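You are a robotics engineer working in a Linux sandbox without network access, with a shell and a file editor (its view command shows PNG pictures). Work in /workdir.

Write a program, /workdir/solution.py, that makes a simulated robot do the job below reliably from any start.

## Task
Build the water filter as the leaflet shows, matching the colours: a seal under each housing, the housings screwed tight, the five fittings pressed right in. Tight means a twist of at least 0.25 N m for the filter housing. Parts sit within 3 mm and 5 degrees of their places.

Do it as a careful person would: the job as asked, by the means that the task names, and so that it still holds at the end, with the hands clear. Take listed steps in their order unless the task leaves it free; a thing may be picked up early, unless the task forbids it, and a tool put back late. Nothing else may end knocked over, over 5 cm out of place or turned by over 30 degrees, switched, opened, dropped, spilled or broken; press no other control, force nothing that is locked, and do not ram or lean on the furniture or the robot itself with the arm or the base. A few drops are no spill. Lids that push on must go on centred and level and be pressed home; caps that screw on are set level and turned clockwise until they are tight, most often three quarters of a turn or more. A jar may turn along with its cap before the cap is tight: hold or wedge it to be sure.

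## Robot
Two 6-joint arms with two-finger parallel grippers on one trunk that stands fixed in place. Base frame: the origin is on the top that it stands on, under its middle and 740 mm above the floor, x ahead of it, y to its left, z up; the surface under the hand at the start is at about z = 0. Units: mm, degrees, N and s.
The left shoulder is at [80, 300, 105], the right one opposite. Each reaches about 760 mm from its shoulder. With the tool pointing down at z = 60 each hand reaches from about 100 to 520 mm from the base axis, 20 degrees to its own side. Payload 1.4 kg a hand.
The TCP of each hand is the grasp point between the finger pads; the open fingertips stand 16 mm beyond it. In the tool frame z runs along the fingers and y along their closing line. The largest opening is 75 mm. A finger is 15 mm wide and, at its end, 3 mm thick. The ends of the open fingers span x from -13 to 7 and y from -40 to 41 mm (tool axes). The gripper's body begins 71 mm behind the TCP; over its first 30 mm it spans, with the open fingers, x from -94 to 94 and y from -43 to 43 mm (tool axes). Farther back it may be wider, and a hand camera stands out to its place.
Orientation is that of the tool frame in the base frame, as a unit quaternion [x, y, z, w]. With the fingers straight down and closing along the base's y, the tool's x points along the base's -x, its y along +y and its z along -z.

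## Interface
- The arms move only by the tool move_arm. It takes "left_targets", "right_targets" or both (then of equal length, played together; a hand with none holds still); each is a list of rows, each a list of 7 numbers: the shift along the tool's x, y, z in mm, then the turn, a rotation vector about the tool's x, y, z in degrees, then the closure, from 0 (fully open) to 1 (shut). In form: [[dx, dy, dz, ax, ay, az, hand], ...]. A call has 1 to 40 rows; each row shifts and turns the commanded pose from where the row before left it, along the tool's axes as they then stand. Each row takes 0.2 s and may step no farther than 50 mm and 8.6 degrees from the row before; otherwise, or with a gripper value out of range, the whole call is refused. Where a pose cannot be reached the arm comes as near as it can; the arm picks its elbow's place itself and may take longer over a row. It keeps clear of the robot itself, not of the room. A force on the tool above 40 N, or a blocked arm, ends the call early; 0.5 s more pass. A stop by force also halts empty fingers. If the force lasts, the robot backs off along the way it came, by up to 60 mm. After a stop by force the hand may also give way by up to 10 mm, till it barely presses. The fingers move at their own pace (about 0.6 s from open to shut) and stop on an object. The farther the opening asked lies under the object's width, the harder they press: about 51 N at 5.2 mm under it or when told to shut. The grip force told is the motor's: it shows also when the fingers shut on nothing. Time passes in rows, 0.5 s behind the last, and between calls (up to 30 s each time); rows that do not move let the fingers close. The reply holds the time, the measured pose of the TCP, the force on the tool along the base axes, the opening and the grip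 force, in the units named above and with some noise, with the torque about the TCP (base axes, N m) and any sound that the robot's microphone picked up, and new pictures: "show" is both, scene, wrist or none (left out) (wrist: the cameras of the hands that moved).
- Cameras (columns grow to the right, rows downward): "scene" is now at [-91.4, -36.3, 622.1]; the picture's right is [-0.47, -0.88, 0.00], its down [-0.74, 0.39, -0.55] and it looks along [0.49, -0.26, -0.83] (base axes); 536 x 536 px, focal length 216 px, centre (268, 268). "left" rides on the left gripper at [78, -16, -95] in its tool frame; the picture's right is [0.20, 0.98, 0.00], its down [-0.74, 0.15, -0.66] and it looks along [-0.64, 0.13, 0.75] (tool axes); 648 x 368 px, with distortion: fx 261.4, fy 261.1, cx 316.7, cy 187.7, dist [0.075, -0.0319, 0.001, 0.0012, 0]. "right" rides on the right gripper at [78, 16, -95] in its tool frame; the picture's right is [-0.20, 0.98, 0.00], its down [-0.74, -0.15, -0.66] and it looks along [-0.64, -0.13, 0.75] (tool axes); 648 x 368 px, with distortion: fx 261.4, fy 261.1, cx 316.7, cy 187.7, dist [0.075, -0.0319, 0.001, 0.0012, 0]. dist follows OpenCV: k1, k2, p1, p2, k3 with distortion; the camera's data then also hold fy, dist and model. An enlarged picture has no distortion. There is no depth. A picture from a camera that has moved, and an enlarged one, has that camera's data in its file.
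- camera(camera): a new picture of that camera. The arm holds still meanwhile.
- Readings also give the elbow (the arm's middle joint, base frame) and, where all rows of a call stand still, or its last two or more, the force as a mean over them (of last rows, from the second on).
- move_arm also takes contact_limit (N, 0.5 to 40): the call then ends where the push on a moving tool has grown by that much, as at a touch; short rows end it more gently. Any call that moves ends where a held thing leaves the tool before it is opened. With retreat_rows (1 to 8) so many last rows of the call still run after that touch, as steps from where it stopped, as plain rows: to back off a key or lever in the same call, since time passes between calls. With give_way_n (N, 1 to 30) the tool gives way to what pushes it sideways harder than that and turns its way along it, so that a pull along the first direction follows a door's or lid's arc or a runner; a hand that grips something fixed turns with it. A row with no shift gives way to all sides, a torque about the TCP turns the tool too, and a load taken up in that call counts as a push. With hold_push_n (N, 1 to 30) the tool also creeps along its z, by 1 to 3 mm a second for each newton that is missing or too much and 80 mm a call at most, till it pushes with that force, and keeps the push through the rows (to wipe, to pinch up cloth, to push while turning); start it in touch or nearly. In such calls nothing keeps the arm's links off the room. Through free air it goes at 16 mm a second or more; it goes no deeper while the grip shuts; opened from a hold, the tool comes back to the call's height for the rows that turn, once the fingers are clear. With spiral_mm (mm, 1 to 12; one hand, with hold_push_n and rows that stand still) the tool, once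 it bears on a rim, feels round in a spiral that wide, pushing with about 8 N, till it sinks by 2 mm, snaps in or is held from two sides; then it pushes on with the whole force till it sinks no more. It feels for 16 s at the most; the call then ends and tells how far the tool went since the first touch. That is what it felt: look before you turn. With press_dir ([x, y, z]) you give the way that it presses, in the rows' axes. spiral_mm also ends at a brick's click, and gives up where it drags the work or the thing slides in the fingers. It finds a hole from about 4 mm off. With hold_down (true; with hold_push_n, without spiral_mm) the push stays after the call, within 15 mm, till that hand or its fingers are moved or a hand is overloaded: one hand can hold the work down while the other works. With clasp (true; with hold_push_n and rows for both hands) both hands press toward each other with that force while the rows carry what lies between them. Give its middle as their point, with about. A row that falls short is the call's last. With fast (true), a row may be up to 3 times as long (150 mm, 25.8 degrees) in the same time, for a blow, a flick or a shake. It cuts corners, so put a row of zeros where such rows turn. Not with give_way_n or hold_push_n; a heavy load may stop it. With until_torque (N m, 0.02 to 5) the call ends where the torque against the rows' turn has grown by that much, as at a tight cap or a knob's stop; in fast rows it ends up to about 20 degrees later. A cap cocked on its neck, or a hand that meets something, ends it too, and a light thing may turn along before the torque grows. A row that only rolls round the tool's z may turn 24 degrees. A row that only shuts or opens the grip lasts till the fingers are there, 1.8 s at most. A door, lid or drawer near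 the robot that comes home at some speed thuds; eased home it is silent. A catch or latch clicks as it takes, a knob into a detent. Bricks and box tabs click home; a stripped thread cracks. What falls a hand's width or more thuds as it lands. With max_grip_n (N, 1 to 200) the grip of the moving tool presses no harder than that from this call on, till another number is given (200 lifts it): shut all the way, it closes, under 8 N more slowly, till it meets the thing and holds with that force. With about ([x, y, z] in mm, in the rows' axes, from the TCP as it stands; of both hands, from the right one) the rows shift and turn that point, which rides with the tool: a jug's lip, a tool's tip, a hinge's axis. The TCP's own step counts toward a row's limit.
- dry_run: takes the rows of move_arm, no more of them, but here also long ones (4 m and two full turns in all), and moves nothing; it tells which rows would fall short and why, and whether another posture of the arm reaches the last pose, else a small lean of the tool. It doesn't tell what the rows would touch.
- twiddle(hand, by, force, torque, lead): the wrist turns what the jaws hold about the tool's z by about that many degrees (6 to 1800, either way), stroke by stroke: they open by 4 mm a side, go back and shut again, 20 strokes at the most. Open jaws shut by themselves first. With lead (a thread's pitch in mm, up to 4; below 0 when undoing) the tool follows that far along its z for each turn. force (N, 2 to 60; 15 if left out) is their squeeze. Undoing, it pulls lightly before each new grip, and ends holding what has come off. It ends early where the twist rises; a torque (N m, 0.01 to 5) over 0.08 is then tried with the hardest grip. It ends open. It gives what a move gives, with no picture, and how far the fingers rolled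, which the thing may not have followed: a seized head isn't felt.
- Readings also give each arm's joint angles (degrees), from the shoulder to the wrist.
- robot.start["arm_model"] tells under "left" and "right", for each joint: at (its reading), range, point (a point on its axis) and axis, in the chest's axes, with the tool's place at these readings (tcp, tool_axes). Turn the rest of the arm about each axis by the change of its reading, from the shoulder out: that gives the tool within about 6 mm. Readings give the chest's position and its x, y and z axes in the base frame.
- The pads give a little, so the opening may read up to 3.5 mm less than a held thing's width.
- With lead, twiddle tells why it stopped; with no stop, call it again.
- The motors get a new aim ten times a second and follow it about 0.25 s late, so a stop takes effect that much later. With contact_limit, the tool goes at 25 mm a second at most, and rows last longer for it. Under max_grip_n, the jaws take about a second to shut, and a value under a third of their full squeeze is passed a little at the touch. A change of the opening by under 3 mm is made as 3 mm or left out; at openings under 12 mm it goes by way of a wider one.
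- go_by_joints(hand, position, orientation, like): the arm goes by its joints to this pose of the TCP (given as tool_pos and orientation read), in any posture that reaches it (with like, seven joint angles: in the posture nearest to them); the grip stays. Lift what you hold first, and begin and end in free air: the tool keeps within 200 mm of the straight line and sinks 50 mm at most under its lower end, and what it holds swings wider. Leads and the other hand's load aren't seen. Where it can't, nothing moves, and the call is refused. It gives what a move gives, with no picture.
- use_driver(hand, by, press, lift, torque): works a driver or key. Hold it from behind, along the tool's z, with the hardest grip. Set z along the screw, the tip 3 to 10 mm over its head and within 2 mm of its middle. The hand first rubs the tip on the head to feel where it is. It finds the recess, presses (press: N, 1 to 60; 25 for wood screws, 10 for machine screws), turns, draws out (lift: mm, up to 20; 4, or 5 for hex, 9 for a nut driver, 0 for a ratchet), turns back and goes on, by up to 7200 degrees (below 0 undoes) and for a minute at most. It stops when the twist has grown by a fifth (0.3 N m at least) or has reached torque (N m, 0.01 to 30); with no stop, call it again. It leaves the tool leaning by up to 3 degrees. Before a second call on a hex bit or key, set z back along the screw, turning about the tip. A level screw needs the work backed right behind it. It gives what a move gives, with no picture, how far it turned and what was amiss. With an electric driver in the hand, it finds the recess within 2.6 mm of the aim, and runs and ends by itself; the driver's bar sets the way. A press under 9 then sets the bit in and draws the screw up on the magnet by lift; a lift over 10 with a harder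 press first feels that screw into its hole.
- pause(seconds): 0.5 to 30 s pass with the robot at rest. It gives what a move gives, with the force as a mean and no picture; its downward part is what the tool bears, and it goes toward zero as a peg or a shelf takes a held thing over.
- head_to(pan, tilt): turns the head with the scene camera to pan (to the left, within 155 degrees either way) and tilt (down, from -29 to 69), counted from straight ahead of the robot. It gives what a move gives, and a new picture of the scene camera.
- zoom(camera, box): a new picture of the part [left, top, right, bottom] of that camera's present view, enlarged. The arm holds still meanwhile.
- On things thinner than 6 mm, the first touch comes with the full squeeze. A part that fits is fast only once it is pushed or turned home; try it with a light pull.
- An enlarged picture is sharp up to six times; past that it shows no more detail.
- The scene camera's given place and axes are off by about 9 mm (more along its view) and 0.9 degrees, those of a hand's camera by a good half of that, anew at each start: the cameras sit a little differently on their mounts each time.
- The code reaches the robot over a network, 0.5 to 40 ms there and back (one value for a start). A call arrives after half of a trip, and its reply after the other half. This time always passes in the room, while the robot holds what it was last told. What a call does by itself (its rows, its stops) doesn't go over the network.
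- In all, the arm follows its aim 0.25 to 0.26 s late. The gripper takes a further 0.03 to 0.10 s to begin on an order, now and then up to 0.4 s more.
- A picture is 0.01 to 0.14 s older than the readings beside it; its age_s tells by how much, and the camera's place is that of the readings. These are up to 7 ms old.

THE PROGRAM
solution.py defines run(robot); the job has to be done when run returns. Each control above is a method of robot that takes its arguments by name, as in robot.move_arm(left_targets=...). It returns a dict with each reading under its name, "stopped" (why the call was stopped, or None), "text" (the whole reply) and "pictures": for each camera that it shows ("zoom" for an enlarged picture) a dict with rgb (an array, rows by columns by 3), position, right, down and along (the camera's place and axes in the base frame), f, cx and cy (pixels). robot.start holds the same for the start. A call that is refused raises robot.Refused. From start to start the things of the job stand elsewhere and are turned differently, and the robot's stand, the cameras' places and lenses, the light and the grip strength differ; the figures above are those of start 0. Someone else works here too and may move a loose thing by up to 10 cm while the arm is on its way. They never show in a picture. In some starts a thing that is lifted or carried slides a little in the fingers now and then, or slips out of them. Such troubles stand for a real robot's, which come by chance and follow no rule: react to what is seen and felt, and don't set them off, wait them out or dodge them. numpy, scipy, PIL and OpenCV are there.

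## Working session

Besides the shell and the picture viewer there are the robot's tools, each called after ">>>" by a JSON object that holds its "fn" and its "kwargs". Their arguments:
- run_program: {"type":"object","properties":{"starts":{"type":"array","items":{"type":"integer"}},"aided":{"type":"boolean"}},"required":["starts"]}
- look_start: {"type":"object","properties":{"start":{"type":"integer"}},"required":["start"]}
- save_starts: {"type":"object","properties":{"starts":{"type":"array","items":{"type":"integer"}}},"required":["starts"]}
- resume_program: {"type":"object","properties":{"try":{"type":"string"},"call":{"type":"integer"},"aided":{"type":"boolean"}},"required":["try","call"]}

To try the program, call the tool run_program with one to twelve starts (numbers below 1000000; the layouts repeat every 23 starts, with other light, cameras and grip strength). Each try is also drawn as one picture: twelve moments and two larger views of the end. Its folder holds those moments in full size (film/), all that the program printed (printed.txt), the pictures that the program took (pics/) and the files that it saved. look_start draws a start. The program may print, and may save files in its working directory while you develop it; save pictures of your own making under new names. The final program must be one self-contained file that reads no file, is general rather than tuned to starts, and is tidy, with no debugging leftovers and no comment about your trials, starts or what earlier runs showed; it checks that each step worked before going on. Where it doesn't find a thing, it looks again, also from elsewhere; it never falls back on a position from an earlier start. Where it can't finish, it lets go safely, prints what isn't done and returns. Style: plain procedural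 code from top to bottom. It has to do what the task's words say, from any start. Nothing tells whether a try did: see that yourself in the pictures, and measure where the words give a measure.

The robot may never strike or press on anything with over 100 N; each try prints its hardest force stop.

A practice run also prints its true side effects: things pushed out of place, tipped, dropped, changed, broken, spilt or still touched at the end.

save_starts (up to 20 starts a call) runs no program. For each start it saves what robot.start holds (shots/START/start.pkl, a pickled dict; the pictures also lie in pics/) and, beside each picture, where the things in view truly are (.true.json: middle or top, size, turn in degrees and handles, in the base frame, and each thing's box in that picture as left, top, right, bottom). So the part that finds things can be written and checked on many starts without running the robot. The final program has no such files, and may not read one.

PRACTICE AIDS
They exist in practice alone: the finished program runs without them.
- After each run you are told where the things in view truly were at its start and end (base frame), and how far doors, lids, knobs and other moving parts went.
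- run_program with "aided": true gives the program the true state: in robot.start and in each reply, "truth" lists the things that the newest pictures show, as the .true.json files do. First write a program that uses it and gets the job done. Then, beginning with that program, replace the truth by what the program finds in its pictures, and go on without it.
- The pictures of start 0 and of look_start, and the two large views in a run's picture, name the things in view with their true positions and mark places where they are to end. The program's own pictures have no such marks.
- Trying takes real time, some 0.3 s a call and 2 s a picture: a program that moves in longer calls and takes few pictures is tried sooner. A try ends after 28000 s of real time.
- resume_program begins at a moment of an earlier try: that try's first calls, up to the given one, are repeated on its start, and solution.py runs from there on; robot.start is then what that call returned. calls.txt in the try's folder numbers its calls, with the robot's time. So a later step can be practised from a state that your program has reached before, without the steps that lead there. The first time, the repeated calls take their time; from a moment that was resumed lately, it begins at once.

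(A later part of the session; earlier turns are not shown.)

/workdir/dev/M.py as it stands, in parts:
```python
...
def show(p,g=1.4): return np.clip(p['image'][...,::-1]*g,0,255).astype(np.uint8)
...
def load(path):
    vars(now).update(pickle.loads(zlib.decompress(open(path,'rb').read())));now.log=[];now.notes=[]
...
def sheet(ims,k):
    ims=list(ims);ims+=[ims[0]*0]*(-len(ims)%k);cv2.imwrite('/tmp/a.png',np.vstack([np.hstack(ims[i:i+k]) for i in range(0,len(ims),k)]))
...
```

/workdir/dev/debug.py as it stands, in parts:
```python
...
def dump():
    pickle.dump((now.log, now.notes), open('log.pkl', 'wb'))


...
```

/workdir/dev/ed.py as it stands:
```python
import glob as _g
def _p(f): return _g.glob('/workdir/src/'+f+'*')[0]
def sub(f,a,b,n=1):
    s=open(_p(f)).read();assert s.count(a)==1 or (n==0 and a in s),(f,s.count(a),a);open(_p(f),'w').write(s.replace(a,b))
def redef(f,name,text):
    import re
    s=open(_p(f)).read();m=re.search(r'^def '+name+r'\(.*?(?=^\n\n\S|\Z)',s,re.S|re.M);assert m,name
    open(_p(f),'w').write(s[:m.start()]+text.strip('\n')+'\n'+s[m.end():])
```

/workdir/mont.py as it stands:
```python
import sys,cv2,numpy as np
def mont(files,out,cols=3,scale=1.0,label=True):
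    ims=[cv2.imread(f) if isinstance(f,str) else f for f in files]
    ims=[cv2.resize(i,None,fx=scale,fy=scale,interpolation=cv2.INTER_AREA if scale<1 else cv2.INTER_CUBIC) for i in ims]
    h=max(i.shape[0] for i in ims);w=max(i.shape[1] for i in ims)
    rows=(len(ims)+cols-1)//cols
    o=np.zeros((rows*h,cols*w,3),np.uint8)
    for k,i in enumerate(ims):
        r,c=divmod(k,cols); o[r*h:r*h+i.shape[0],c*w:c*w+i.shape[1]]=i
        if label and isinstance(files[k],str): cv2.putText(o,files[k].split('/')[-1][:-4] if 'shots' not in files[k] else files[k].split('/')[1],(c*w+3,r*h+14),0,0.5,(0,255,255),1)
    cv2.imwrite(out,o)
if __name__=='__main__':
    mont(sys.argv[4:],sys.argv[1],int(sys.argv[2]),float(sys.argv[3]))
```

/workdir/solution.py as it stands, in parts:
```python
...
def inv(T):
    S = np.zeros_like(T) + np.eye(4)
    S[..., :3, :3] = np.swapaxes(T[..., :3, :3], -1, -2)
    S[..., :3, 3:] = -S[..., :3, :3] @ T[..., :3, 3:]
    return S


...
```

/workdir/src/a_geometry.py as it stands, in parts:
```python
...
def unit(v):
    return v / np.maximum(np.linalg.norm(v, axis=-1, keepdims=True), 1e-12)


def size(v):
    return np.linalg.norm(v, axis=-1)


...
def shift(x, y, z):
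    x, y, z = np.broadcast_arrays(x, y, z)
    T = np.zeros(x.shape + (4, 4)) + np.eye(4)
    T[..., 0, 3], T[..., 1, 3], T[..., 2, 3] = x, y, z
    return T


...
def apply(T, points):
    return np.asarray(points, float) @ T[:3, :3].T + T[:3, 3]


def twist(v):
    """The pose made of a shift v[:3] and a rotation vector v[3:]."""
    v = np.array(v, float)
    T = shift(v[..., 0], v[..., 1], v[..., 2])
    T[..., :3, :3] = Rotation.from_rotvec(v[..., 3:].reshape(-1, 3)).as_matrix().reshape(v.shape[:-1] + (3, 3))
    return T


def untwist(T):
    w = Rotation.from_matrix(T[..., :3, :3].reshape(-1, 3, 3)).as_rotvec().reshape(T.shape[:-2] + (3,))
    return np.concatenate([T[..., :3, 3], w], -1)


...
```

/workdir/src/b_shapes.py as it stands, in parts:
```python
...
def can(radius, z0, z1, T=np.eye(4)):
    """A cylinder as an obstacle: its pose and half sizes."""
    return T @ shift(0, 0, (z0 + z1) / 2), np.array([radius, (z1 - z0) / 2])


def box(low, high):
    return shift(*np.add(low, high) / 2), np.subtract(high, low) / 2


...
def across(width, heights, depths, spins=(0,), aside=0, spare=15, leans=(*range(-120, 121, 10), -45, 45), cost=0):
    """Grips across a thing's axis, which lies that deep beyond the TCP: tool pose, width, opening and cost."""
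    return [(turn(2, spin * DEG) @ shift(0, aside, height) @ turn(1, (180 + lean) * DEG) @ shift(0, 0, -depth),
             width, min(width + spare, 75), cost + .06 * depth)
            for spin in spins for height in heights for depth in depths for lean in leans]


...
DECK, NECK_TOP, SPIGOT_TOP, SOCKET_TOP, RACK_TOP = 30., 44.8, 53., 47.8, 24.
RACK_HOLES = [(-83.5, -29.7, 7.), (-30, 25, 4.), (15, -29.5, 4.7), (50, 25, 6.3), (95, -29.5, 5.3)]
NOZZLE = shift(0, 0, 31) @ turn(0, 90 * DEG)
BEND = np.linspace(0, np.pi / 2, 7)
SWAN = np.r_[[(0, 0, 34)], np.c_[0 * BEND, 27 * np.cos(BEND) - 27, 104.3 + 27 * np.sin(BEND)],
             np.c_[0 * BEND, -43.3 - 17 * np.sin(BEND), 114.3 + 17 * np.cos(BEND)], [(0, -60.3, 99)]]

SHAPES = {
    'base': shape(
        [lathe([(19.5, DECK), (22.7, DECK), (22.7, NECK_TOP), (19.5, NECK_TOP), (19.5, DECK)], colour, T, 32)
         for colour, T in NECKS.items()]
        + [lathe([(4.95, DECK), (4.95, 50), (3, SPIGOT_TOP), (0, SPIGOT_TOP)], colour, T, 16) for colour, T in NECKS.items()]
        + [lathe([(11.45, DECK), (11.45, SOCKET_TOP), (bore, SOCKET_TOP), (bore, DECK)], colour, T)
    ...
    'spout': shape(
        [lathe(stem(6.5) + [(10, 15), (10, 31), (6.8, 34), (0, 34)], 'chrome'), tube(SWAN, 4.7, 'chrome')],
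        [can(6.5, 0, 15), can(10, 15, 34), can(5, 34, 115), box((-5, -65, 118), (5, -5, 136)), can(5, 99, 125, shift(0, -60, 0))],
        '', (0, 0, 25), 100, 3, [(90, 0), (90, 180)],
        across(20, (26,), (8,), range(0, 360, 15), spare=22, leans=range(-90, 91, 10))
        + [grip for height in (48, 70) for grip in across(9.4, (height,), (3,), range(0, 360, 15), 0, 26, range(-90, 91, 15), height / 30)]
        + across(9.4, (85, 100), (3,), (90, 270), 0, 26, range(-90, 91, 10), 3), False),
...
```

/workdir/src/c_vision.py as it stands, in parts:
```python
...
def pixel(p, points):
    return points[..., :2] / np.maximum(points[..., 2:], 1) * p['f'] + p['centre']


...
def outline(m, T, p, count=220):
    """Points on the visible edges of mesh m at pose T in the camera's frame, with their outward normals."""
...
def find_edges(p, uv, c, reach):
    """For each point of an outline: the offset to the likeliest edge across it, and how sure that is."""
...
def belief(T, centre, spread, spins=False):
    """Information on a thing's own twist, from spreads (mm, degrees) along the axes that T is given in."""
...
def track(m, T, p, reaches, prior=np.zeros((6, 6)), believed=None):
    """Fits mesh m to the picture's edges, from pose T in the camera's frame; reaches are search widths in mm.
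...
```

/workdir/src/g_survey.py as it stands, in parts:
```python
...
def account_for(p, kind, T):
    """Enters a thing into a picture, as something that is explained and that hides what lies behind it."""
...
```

View /tmp/a.png

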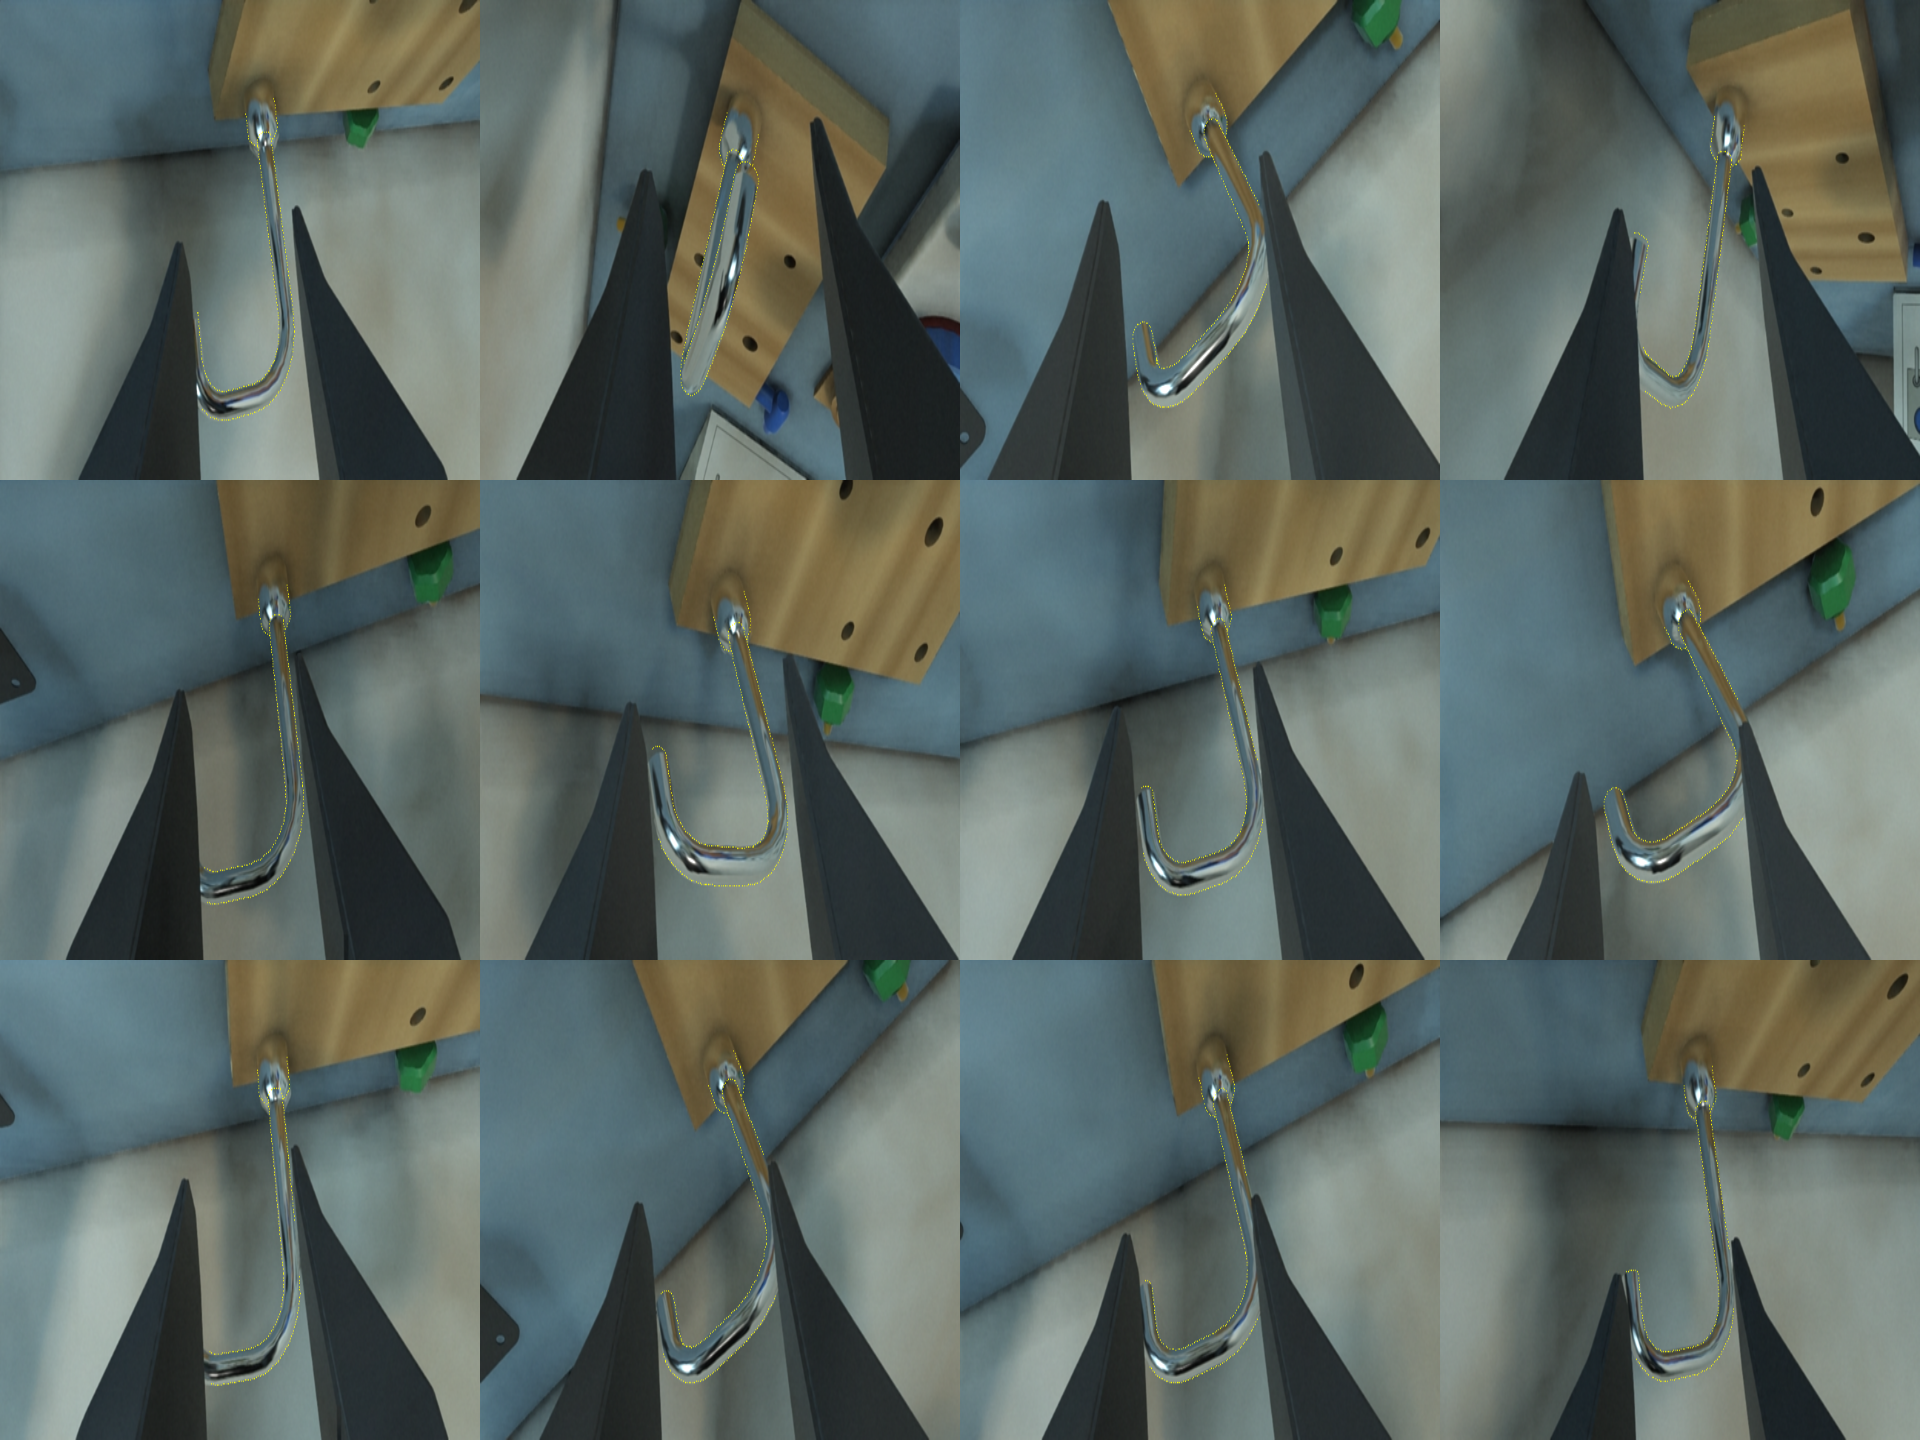

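```bash
cd /workdir; cat > dev/s2.py <<'E'
exec(open('/workdir/dev/M.py').read())
out,TS,TR,TB=pickle.load(open('runs/039_start22/views.pkl','rb'));m=SHAPES['spout'];V=pickle.load(open('/tmp/sp.pkl','rb'));R=[];RK=[]
for (p,Z,T),(raw,z,pose,op,eye) in zip(V,out):
    S=inv(Z['pose'])@T;c=outline(m,S,Z,600);uv=pixel(Z,apply(S,c['points']));off,sure=find_edges(Z,uv,c,5)
    ok=(sure>.3)&c['rim'];e=(uv+off[:,None]*c['normal'])[ok];d=unit(np.c_[(e-Z['centre'])/Z['f'],np.ones(len(e))])@(inv(pose)@Z['pose'])[:3,:3].T
    R.append((d,c['points'][ok]))
    p['screens']=p['screens'][:1];account_for(p,'spout',T)
    K,s,info=track(SHAPES['rack'],inv(pose)@TR,p,[10,6,4,2.5,1.5,1],belief(TR,np.zeros(3),(8,8,3,1,1,2)));RK.append((K,np.linalg.cholesky(info/3+1e-6*np.eye(6)).T));print(f'{s:.2f}',untwist(inv(TR)@pose@K)*[1,1,1,57,57,57])
def path(r1,r2,top,far,end):
    B=np.linspace(0,np.pi/2,13);return np.r_[[(0,0,20)],np.c_[0*B,r1*np.cos(B)-r1,top-r1+r1*np.sin(B)],np.c_[0*B,-far+r2-r2*np.sin(B),top-r2+r2*np.cos(B)],[(0,-far,end)]]
def raydist(o,d,P):
    a=P[:-1]-o;u=np.diff(P,axis=0);ap=a[None]-(d@a.T)[...,None]*d[:,None];up=u[None]-(d@u.T)[...,None]*d[:,None]
    t=np.clip(-(ap*up).sum(-1)/(up*up).sum(-1),0,1);return size(ap+t[...,None]*up).min(1)
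x0=np.r_[4.7,27,17,131.3,60.3,10,np.zeros(12),np.zeros(6*len(V))]
def res(x,parts=False):
    P=path(*x[1:5],90);T=TS@twist(x[6:12]/[1,1,1,57,57,57]);K0=TR@twist(x[12:18]/[1,1,1,57,57,57]);r=[];tub=[]
    for k,((d,pts),(K,W)) in enumerate(zip(R,RK)):
        v=x[18+6*k:24+6*k];C=out[k][2]@twist(v/[1,1,1,57,57,57]);L=inv(T)@C;dd=d@L[:3,:3].T
        t=(pts[:,2]>38)&~((pts[:,1]<-50)&(pts[:,2]<101));cl=(pts[:,2]>17)&(pts[:,2]<29)
        a=raydist(L[:3,3],dd[t],P)-x[0];tub.append(a);r+=[a/.3/3,(raydist(L[:3,3],dd[cl],np.array([(0,0,0),(0,0,40.)]))-x[5])/.3/2,v/[1.5,1.5,1.5,.3,.3,.3],W@untwist(inv(C@K)@K0)]
    return tub if parts else np.concatenate(r+[x[12:18]/[20,20,1,.2,.2,5]])
f=least_squares(res,x0,loss='soft_l1',f_scale=.5,max_nfev=20);x=f.x;sd=np.sqrt(np.diag(np.linalg.inv(f.jac.T@f.jac)))
print(x[:6],sd[:6]);T=TS@twist(x[6:12]/[1,1,1,57,57,57]);K0=TR@twist(x[12:18]/[1,1,1,57,57,57]);L=inv(K0)@T;print('in rack',L[:3,3],L[:3,2],untwist(L)[3:]*57.3,sd[6:12]);print([round(float(np.median(abs(a))),2) for a in res(x,True)])
for k,(d,pts) in enumerate(R):
    C=out[k][2]@twist(x[18+6*k:24+6*k]/[1,1,1,57,57,57]);V[k][1]['pose']=C@inv(out[k][2])@V[k][1]['pose'];V[k][0]['pose']=C
pickle.dump((V,T),open('/tmp/sp2.pkl','wb'))
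E
time python dev/s2.py
```

```text
0.69 [-2.22 -0.9  -3.74  0.61  0.71 -0.05]
0.81 [-3.84 -1.83 -0.48  0.45  0.46  0.37]
0.89 [-2.13 -0.71 -2.41 -0.64  0.75  0.03]
0.64 [-1.75 -0.32 -2.56  0.29  0.37  0.16]
0.87 [-2.05 -1.23 -2.65  0.19  0.6   0.05]
0.73 [-2.39 -0.77 -1.97 -0.31  0.45  0.15]
0.68 [-1.71 -1.27 -3.13 -0.07  0.44  0.09]
0.77 [-2.16 -0.59 -1.76 -0.19  0.66 -0.02]
0.68 [-2.49 -1.72 -3.48  0.37  0.6   0.03]
0.78 [-2.38 -0.76 -1.66 -0.1   0.35  0.17]
0.75 [-1.64 -2.65 -2.91  0.17  0.36  0.07]
0.81 [-2.76 -0.77 -2.62  0.42  0.62  0.  ]
[  4.66  26.37  14.73 127.49  59.76   9.89] [    0.02     0.24     0.3  61529.08     0.21     0.08]
in rack [-84.65 -30.24  11.07] [-0.05 -0.    1.  ] [  2.43  -2.   -89.79] [  238.52  1008.21 61520.35     0.15     0.2      0.23]
[0.1, 0.13, 0.13, 0.2, 0.12, 0.1, 0.11, 0.12, 0.14, 0.12, 0.1, 0.11]
real	0m15.585s
user	0m17.248s
sys	0m0.299s
```

```bash
cd /workdir; cat > /tmp/e.py <<'E'
exec(open('/workdir/dev/ed.py').read())
sub('b','''np.c_[0 * BEND, 27 * np.cos(BEND) - 27, 104.3 + 27 * np.sin(BEND)],
             np.c_[0 * BEND, -43.3 - 17 * np.sin(BEND), 114.3 + 17 * np.cos(BEND)], [(0, -60.3, 99)]]''',
'''np.c_[0 * BEND, 26.2 * np.cos(BEND) - 26.2, 105.1 + 26.2 * np.sin(BEND)],
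             np.c_[0 * BEND, -45.3 - 14.6 * np.sin(BEND), 116.7 + 14.6 * np.cos(BEND)], [(0, -59.9, 99)]]''')
sub('b',"(-83.5, -29.7, 7.)","(-84.3, -30.2, 7.)")
E
python /tmp/e.py; cat > /tmp/t.py <<'E'
exec(open('/workdir/dev/M.py').read())
V,T=pickle.load(open('/tmp/sp2.pkl','rb'));T=T@shift(0,0,127.49-131.3);ims=[];m=SHAPES['spout']
for c,w in (((0,-60,103),18),((0,0,26),22)):
  for k in (1,3,5,6,7,9,10,11):
    Z=V[k][1];S=inv(Z['pose'])@T;at=apply(S,c);u=pixel(Z,at);z=240/(w*Z['f']/at[2]);A=np.array([[z,0,240-z*u[0]],[0,z,240-z*u[1]]])
    im=cv2.warpAffine(show(Z),A,(480,480),flags=cv2.INTER_CUBIC)
    for q in pixel(Z,apply(S,outline(m,S,Z,900)['points'])): cv2.circle(im,tuple(np.round(A@np.r_[q,1]).astype(int).tolist()),2,(0,255,255),-1)
    ims.append(cv2.resize(im,(380,380),interpolation=cv2.INTER_AREA))
sheet(ims,4)
E
python /tmp/t.py
```

```text
(no output)
```

View /tmp/a.png

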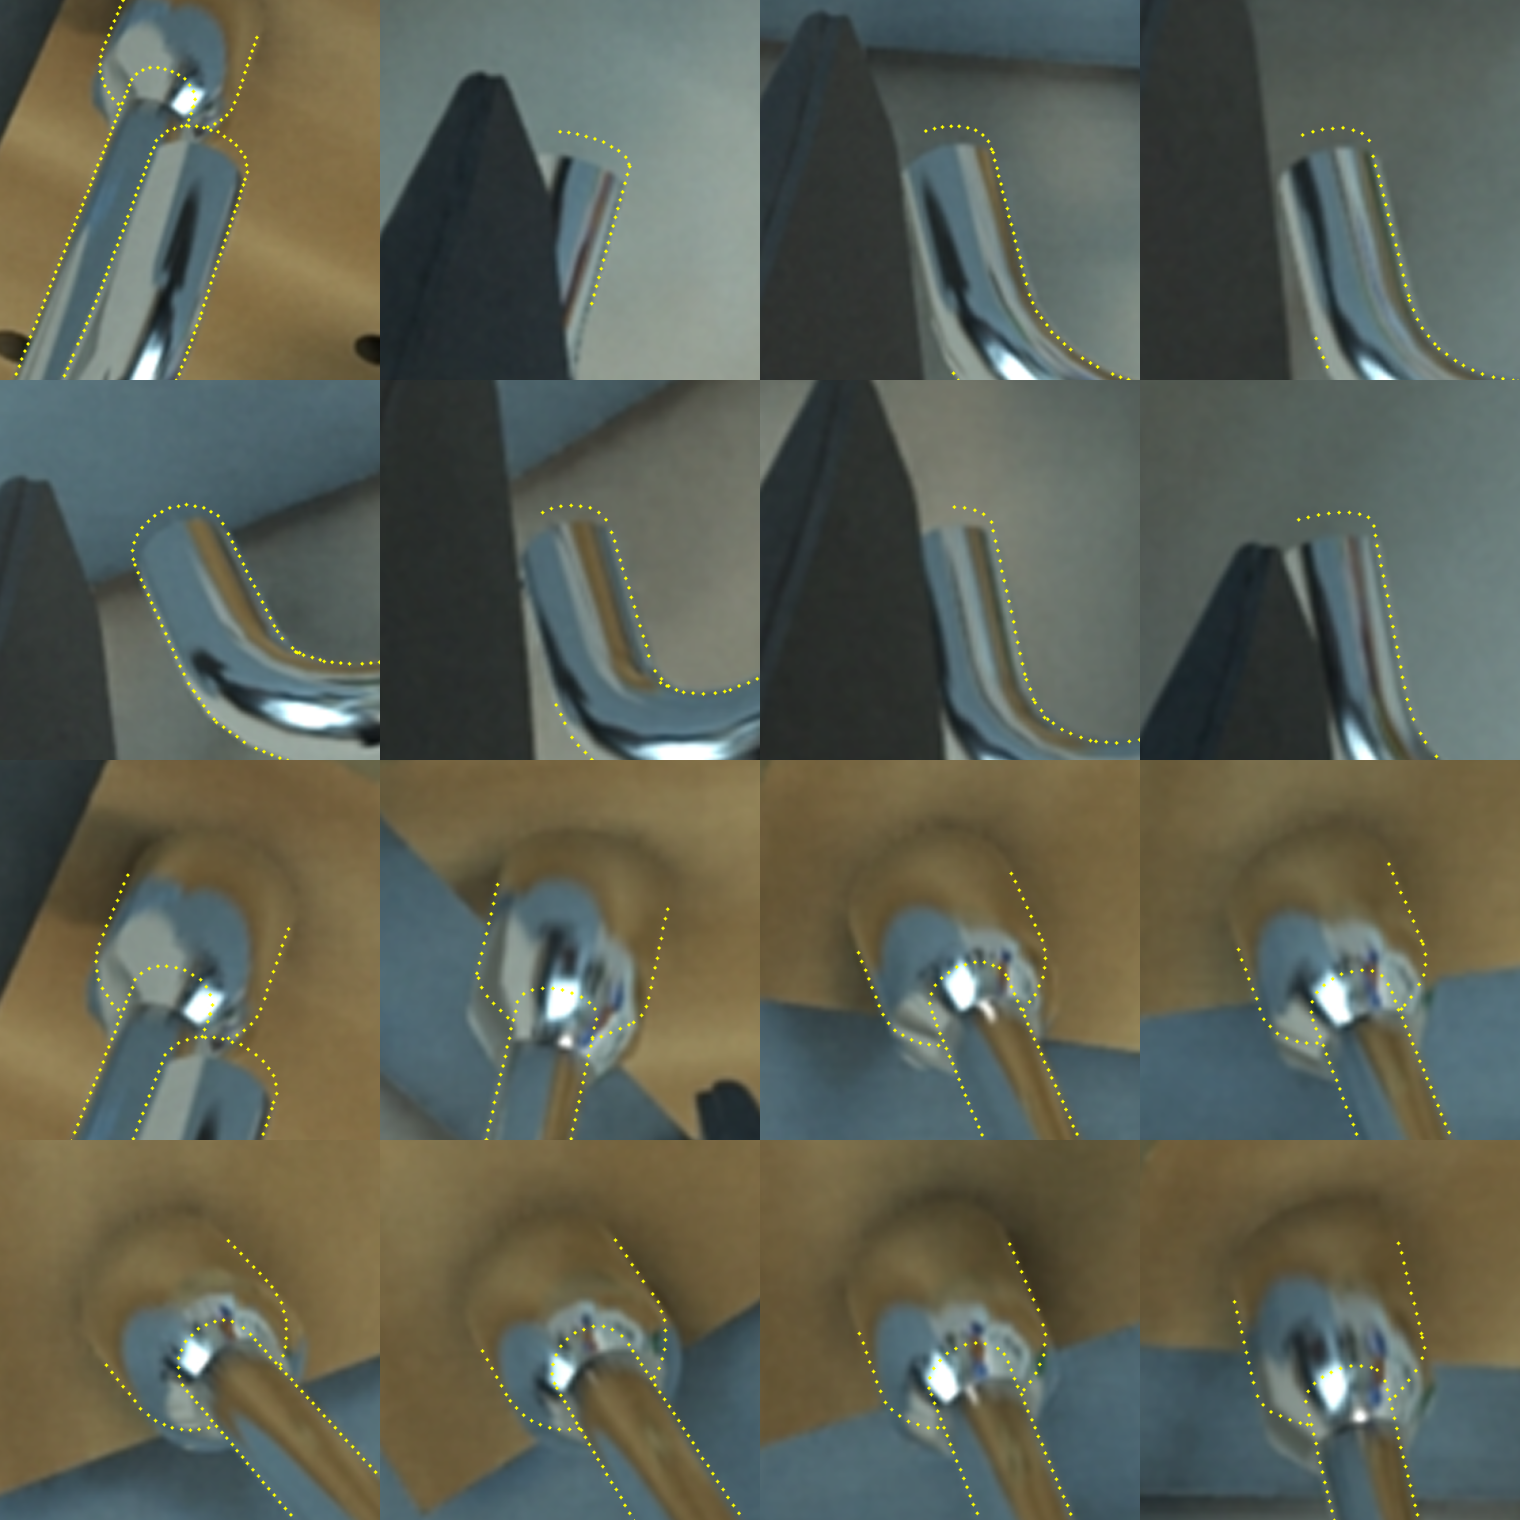

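```bash
cd /workdir; cat > /tmp/e.py <<'E'
exec(open('/workdir/dev/ed.py').read())
sub('b',"SWAN = np.r_[[(0, 0, 34)]","SWAN = np.r_[[(0, 0, 40.5)]")
sub('b',"[(0, -59.9, 99)]]","[(0, -59.9, 101.3)]]")
sub('b',"[(10, 15), (10, 31), (6.8, 34), (0, 34)]","[(10, 15), (10, 36), (6.3, 40.5), (0, 40.5)]")
sub('b',"can(10, 15, 34), can(5, 34, 115), box((-5, -65, 118), (5, -5, 136)), can(5, 99, 125,","can(10, 15, 40), can(5, 34, 115), box((-5, -65, 118), (5, -5, 136)), can(5, 101, 125,")
sub('b',"across(20, (26,), (8,), range","across(20, (29,), (8,), range")
sub('b',"for height in (48, 70) for grip","for height in (56, 72) for grip")
E
python /tmp/e.py; python /tmp/t.py;  cp /tmp/a.png /tmp/b.png; python dev/s1.py
```

```text
0.60 0.75 [ 1.7  -1.74 -2.5   0.08 -1.25 -0.85] [ 2.04 -2.03 -3.49 -0.8  -0.59  1.01] (372, 648, 3) 457.9
0.30 0.54 [ 1.26  0.93 -0.25  0.85  0.24  0.13] [ 2.03 -4.16 -1.12 -0.87 -0.11  0.5 ] (372, 648, 3) 665.0
0.39 0.51 [-0.79 -2.22  0.11 -0.59 -0.06 -2.07] [ 0.59 -2.48 -1.55 -1.15 -0.5   0.2 ] (372, 648, 3) 631.4
0.51 0.59 [ 0.93 -2.03 -1.81 -0.14 -0.53  0.46] [ 1.1  -2.25 -2.65 -0.79 -0.35  0.68] (372, 648, 3) 541.8
0.55 0.60 [-0.48 -1.72 -1.09 -0.37 -0.46 -2.77] [ 1.55 -2.32 -2.21 -0.96 -0.35 -1.17] (372, 648, 3) 463.7
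0.56 0.59 [-0.51 -3.62 -0.7  -0.57 -0.24 -0.79] [ 1.27 -2.32 -2.1  -0.55 -0.48  0.45] (372, 648, 3) 615.8
0.57 0.61 [-1.24 -3.26 -0.75 -0.57 -0.58 -2.25] [ 1.25 -2.49 -2.64 -0.82 -0.3  -0.03] (372, 648, 3) 548.0
0.47 0.58 [-0.7  -2.64 -0.09 -0.55 -0.42 -1.3 ] [ 0.96 -2.17 -1.75 -0.81 -0.63  0.5 ] (372, 648, 3) 646.4
0.57 0.67 [ 0.56 -2.95 -1.79 -0.53 -1.01 -4.72] [ 2.65 -3.01 -2.88 -1.11 -1.05  1.09] (372, 648, 3) 430.1
0.56 0.53 [ 0.16 -2.87 -1.22 -1.14 -0.12 -1.4 ] [ 1.65 -2.98 -2.15 -1.3  -0.62  0.05] (372, 648, 3) 525.2
0.56 0.62 [-0.58 -2.73 -0.71 -1.04 -0.72 -0.86] [ 1.49 -2.3  -2.3  -0.88 -0.17  0.37] (372, 648, 3) 505.1
0.59 0.67 [ 1.54 -2.42 -1.77  0.02 -1.42  0.38] [ 2.33 -1.97 -2.67 -0.58 -0.71  0.86] (372, 648, 3) 462.7
```

View /tmp/b.png

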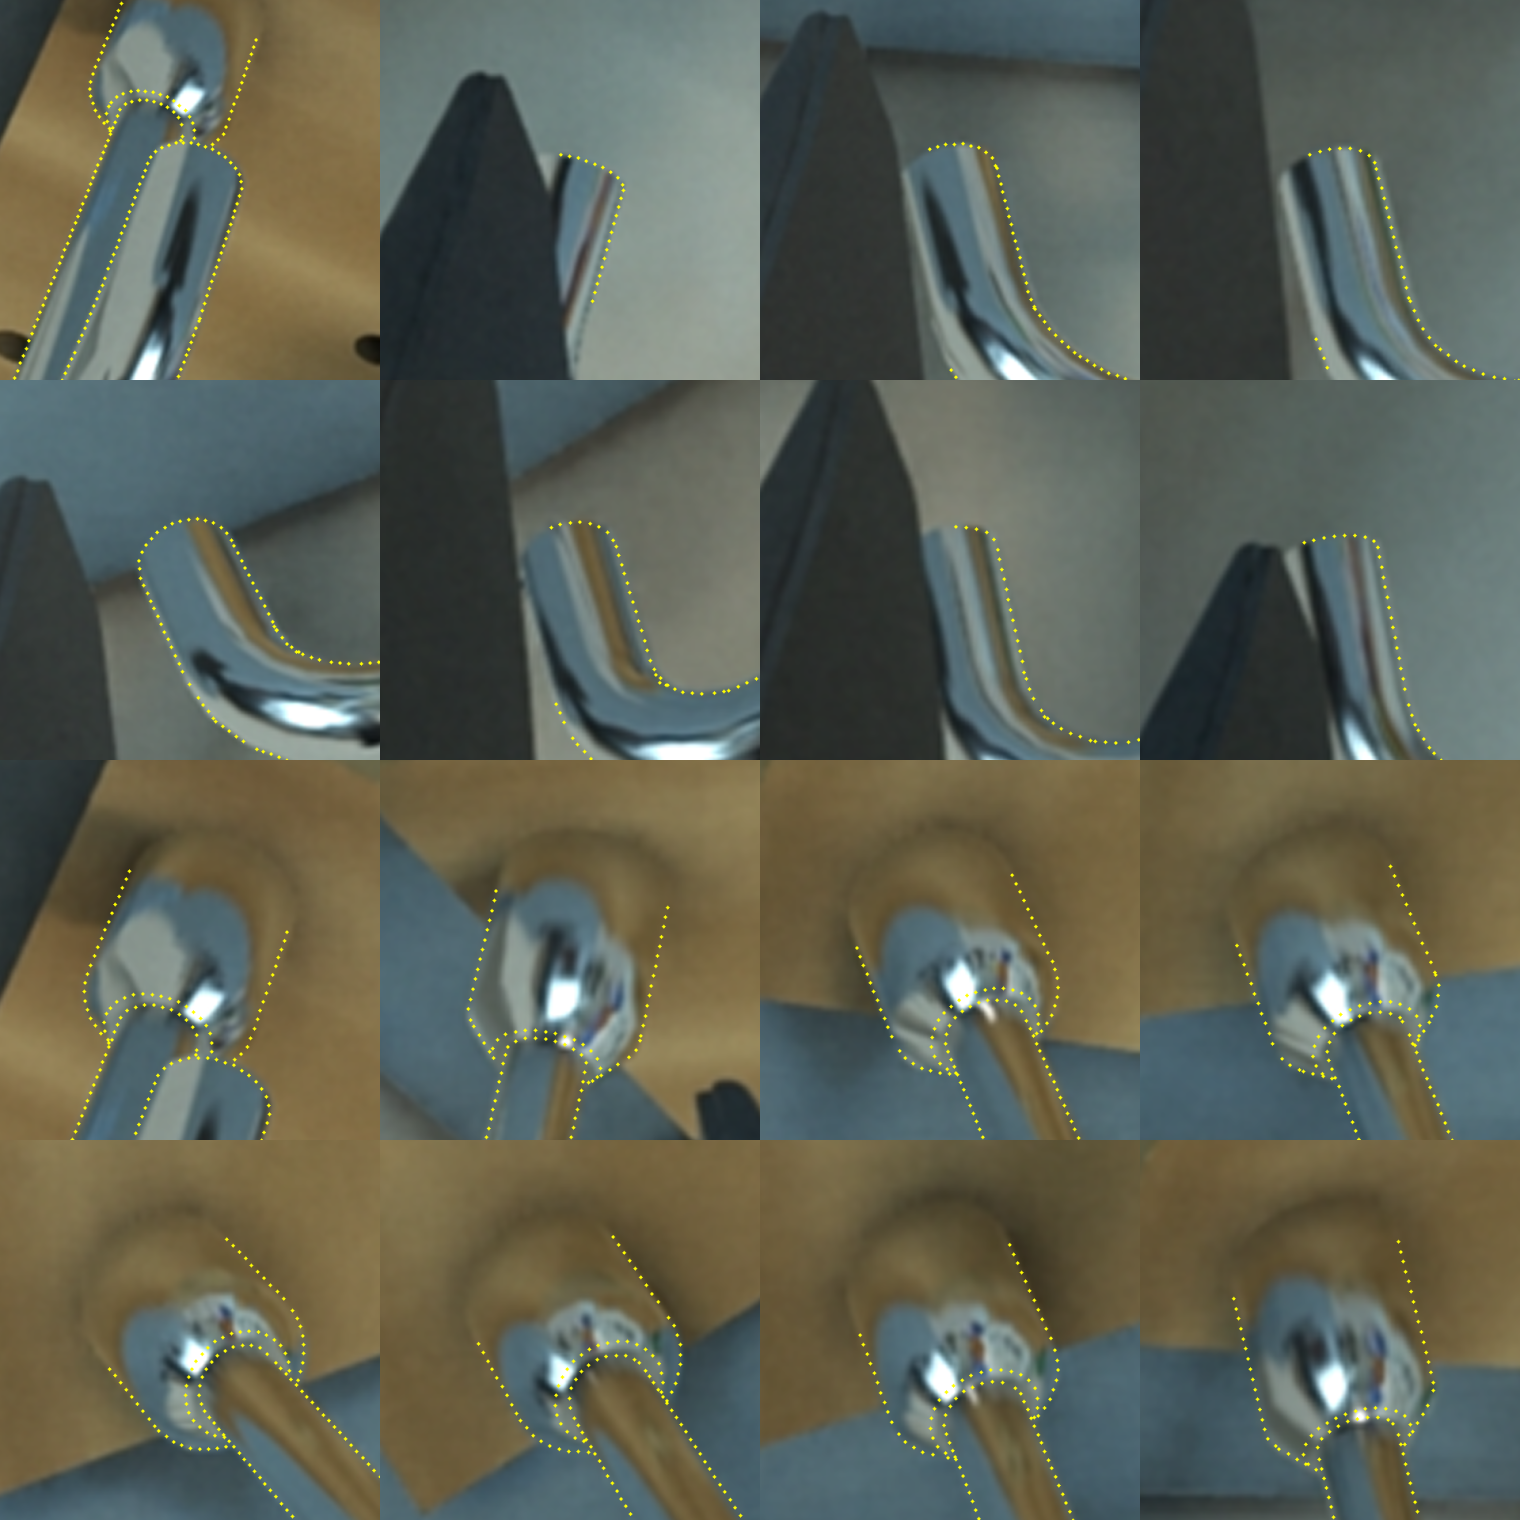

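```bash
cd /workdir; cat dev/t3.py; ls runs | tr '\n' ' '; du -sh runs; df -h /workdir | tail -1
```

```text
exec(open('dev/M.py').read())
cv2.setNumThreads(1)
S=pickle.load(open('/tmp/surv.pkl','rb'));W=[];IM=[]
for d,raw,tr in S[int(sys.argv[1])::2]:
    t0=time.time();p=picture(raw);o=d[-12:]+' '
    now.arms={h:SimpleNamespace(q=PARK) for h in SIDE};now.things=[];now.hints=[];now.wall=-900;now.fields=[]
    sc,T=detect('base',p,np.array([280,-200]),400,loose=3)[0]
    now.base=B=levelled(T);p['pose']=B@inv(T)@p['pose'];mask_robot(p)
    tb=[t for t in tr if t['name']=='filter base'][0];D=shift(*tb['centre'][:2],0)@turn(2,tb['yaw']*DEG)@inv(B)
    account_for(p,'base',B);find_things(p,B[:3,3],520);db=[h[:2] for h in now.hints];map_room(p)
    for t in now.things:
        e=[size(apply(D,middle(t))-u['centre']) for u in tr if KIND.get(u['name'])==t.kind]
        if e and t.kind!='spout' and min(e)>(9 if t.kind=='elbow' else 4.5): o+=f' {t.kind}/{min(e):.0f}'
    o+=' MISSING '+str([k for k,n in WANTED.items() if sum(t.kind==k for t in now.things)<n])+f' wall {apply(D,[400,now.wall,0])[1]:.0f} D {untwist(D)[[0,1]]} {time.time()-t0:.1f}s'
    print(o,[(k,c[:2].round()) for k,c in db if sum(t.kind==k for t in now.things)<WANTED[k]],flush=True)
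    top=labels(dict(a=show(p)[...,0]),pixel(p,apply(inv(p['pose']),CELLS)),'a');im=np.dstack([top]*3)
    for k,col in enumerate([(255,0,255),(0,255,0),(0,255,255),(0,0,255)]): im[now.fields[k][2]==0]=im[now.fields[k][2]==0]//2+np.array(col,np.uint8)//2
    im[:,abs(CELLS[0,:,1]-now.wall)<2.1]=(255,255,0)
    for t in now.things: cv2.circle(im,tuple(((middle(t)[:2]-CELLS[0,0,:2])/CELL)[::-1].astype(int).tolist()),3,(255,128,0),-1)
    cv2.imwrite(f'/tmp/m_{d[-12:].split("start")[1]}.png',im[::-1,::-1][:,50:-30])
    IM+=[crop(p,SHAPES['spout'],inv(p['pose'])@t.pose,240) for t in things_of('spout')]
    W.append((d,dict(vars(now)),tr,D))
pickle.dump(W,open(f'/tmp/world{sys.argv[1]}.pkl','wb'))
pickle.dump(IM,open(f'/tmp/im{sys.argv[1]}.pkl','wb'))
002_start1 004_start1 005_start1 006_start1 007_start1 008_start0 008_start13 008_start2 008_start4 009_start1 009_start10 009_start12 009_start14 009_start17 009_start19 009_start20 009_start22 009_start3 009_start8 010_start13 011_start0 011_start1 011_start13 012_start1 013_start1 014_start1 015_start1 016_start1 017_start1 018_start1 019_start1 020_start1 021_start1 022_start1 023_start1 024_start1 025_start1 026_start1 027_start1 027_start14 027_start22 027_start7 028_start7 029_start14 029_start15 029_start18 029_start22 029_start7 029_start9 030_start15 030_start22 030_start9 031_start22 032_start22 033_start22 034_start22 035_start22 036_start0 036_start13 036_start17 037_start22 038_start22 039_start22 1.4G	runs
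/dev/vda        252G  3.9G   78G   5% /
```

```bash
cd /workdir; for f in runs/03[1-8]*/trace.txt; do awk -v f=$f '/^SEAT/{k=$3} /  off /{o=$0} /^  push|MISS|  measured/{if(o!="" && k~/bung|gauge|knob|elbow|spout/){print substr(f,6,11),k,$1,substr(o,7)}; o=""}' $f; done | cut -c1-150
```

```text
033_start22 bung push 940 base 0.56 [0.2 0.7 0.3] [-0.3  0.8 19.1] [ 0.1 -0.3] [-0.8 -4.4  0.7]
033_start22 bung push 961 base 0.15 [0. 0. 0.] [ 1.6  0.2 22.9] [-0.3  0. ] [0.  0.5 1.3]
033_start22 bung push 976 base 0.31 [0. 0. 0.] [-0.9 -0.5 22.8] [-0.2  0.3] [-1.  -1.2  1.4]
033_start22 bung push 993 base 0.30 [0. 0. 0.] [ 1.4 -1.2 22. ] [-0.1  0.4] [-0.2  2.6 -0.6]
033_start22 bung push 1016 base 0.29 [0. 0. 0.] [ 0.5  0.  22.7] [-0.2  0. ] [-1.4  0.2  1.7]
034_start22 bung MISS 970 base 0.50 [ 0.7 -0.5 -2.3] [ 4.3 -2.3 14.2] [-2.5 -0.5] [-2.3 -0.8 13.1]
034_start22 bung MISS 978 base 0.55 [-0.7  2.1 -2. ] [ 2.7 -3.5 14.5] [-2.6 -0.2] [-1.7 -1.5 14.2]
034_start22 bung push 1009 base 0.37 [-1.7 -1.  -1.1] [-0.1 -0.   5.4] [ 0.2 -0.7] [-1.4  1.2 14.6]
034_start22 gauge push 1036 base 0.68 [-2.4  1.  -0.5] [ 0.6 -0.5  5.8] [ 0.2 -0.1] [-1.3 -0.1 12.4]
036_start0/ bung measured 86 base 0.56 [ 0.6 -0.4 -3.1] [ 0.5 -0.7  4.7] [0.4 0.1] [-1.2  1.6 14.6]
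036_start0/ gauge push 130 base 0.48 [-0.1 -1.5 -0.3] [2.2 3.5 5.2] [-0.4 -0.2] [-0.4 -0.8 12.9]
036_start13 bung measured 112 base 0.38 [-0.8  1.1 -2.8] [ 0.7 -0.2  4.8] [-0.8 -0. ] [-0.8  4.  12.7]
036_start13 spout MISS 501 base 0.38 [-1.3 -5.2 -4.3] [-0.6 -1.6 34.2] [ 0.2 -2.2] [-3.2 -7.6 32. ]
036_start13 spout MISS 506 base 0.38 [-1.3 -5.2 -3.9] [ 0.6 -2.2 35.2] [-0.9 -1.5] [-2.3 -8.1 34. ]
036_start13 spout MISS 511 base 0.42 [-1.5 -4.7 -4.4] [-1.3 -4.1 35.2] [-0.6 -1.9] [-1.9 -7.7 34.7]
036_start13 spout MISS 516 base 0.37 [-1.5 -5.1 -3.2] [ 0.8 -4.2 32.7] [-0.4 -1.6] [-2.5 -9.5 31.7]
036_start13 spout MISS 521 base 0.48 [-1.5 -5.3 -3.9] [ 5.9  4.2 34.6] [-3.  -4.3] [-0.8 -8.1 29.5]
036_start13 spout MISS 526 base 0.43 [-3.3 -5.2 -3.7] [10.7  5.5 37.2] [-3.1 -3.6] [ 1.3 -6.8 34.3]
036_start13 knob push 680 base 0.56 [-2.5 -1.9 -0.9] [-0.1 -0.4  4.9] [-0.2 -0.3] [ 0.2  2.7 15.1]
038_start22 elbow measured 1085 base 0.64 [-1.6  1.2 -2.7] [-0.1  0.8  6.4] [ 0.  -0.4] [-3.1  2.5 10.6]
038_start22 spout push 1141 base 0.63 [-2.5 -0.7 -1.3] [-0.2  0.3 11.1] [-1.  -0.8] [-1.2 -0.5 17.5]
038_start22 spout MISS 1161 base 0.54 [-2.1 -0.7 -2.4] [-1.4 -1.  12.9] [-0.9  0.9] [-1.6 -0.6 19.2]
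038_start22 spout push 1167 base 0.54 [-3.1  0.1 -1.4] [ 1.9  1.5 11.5] [-0.9 -1.9] [-1.9  0.8 18.6]
```

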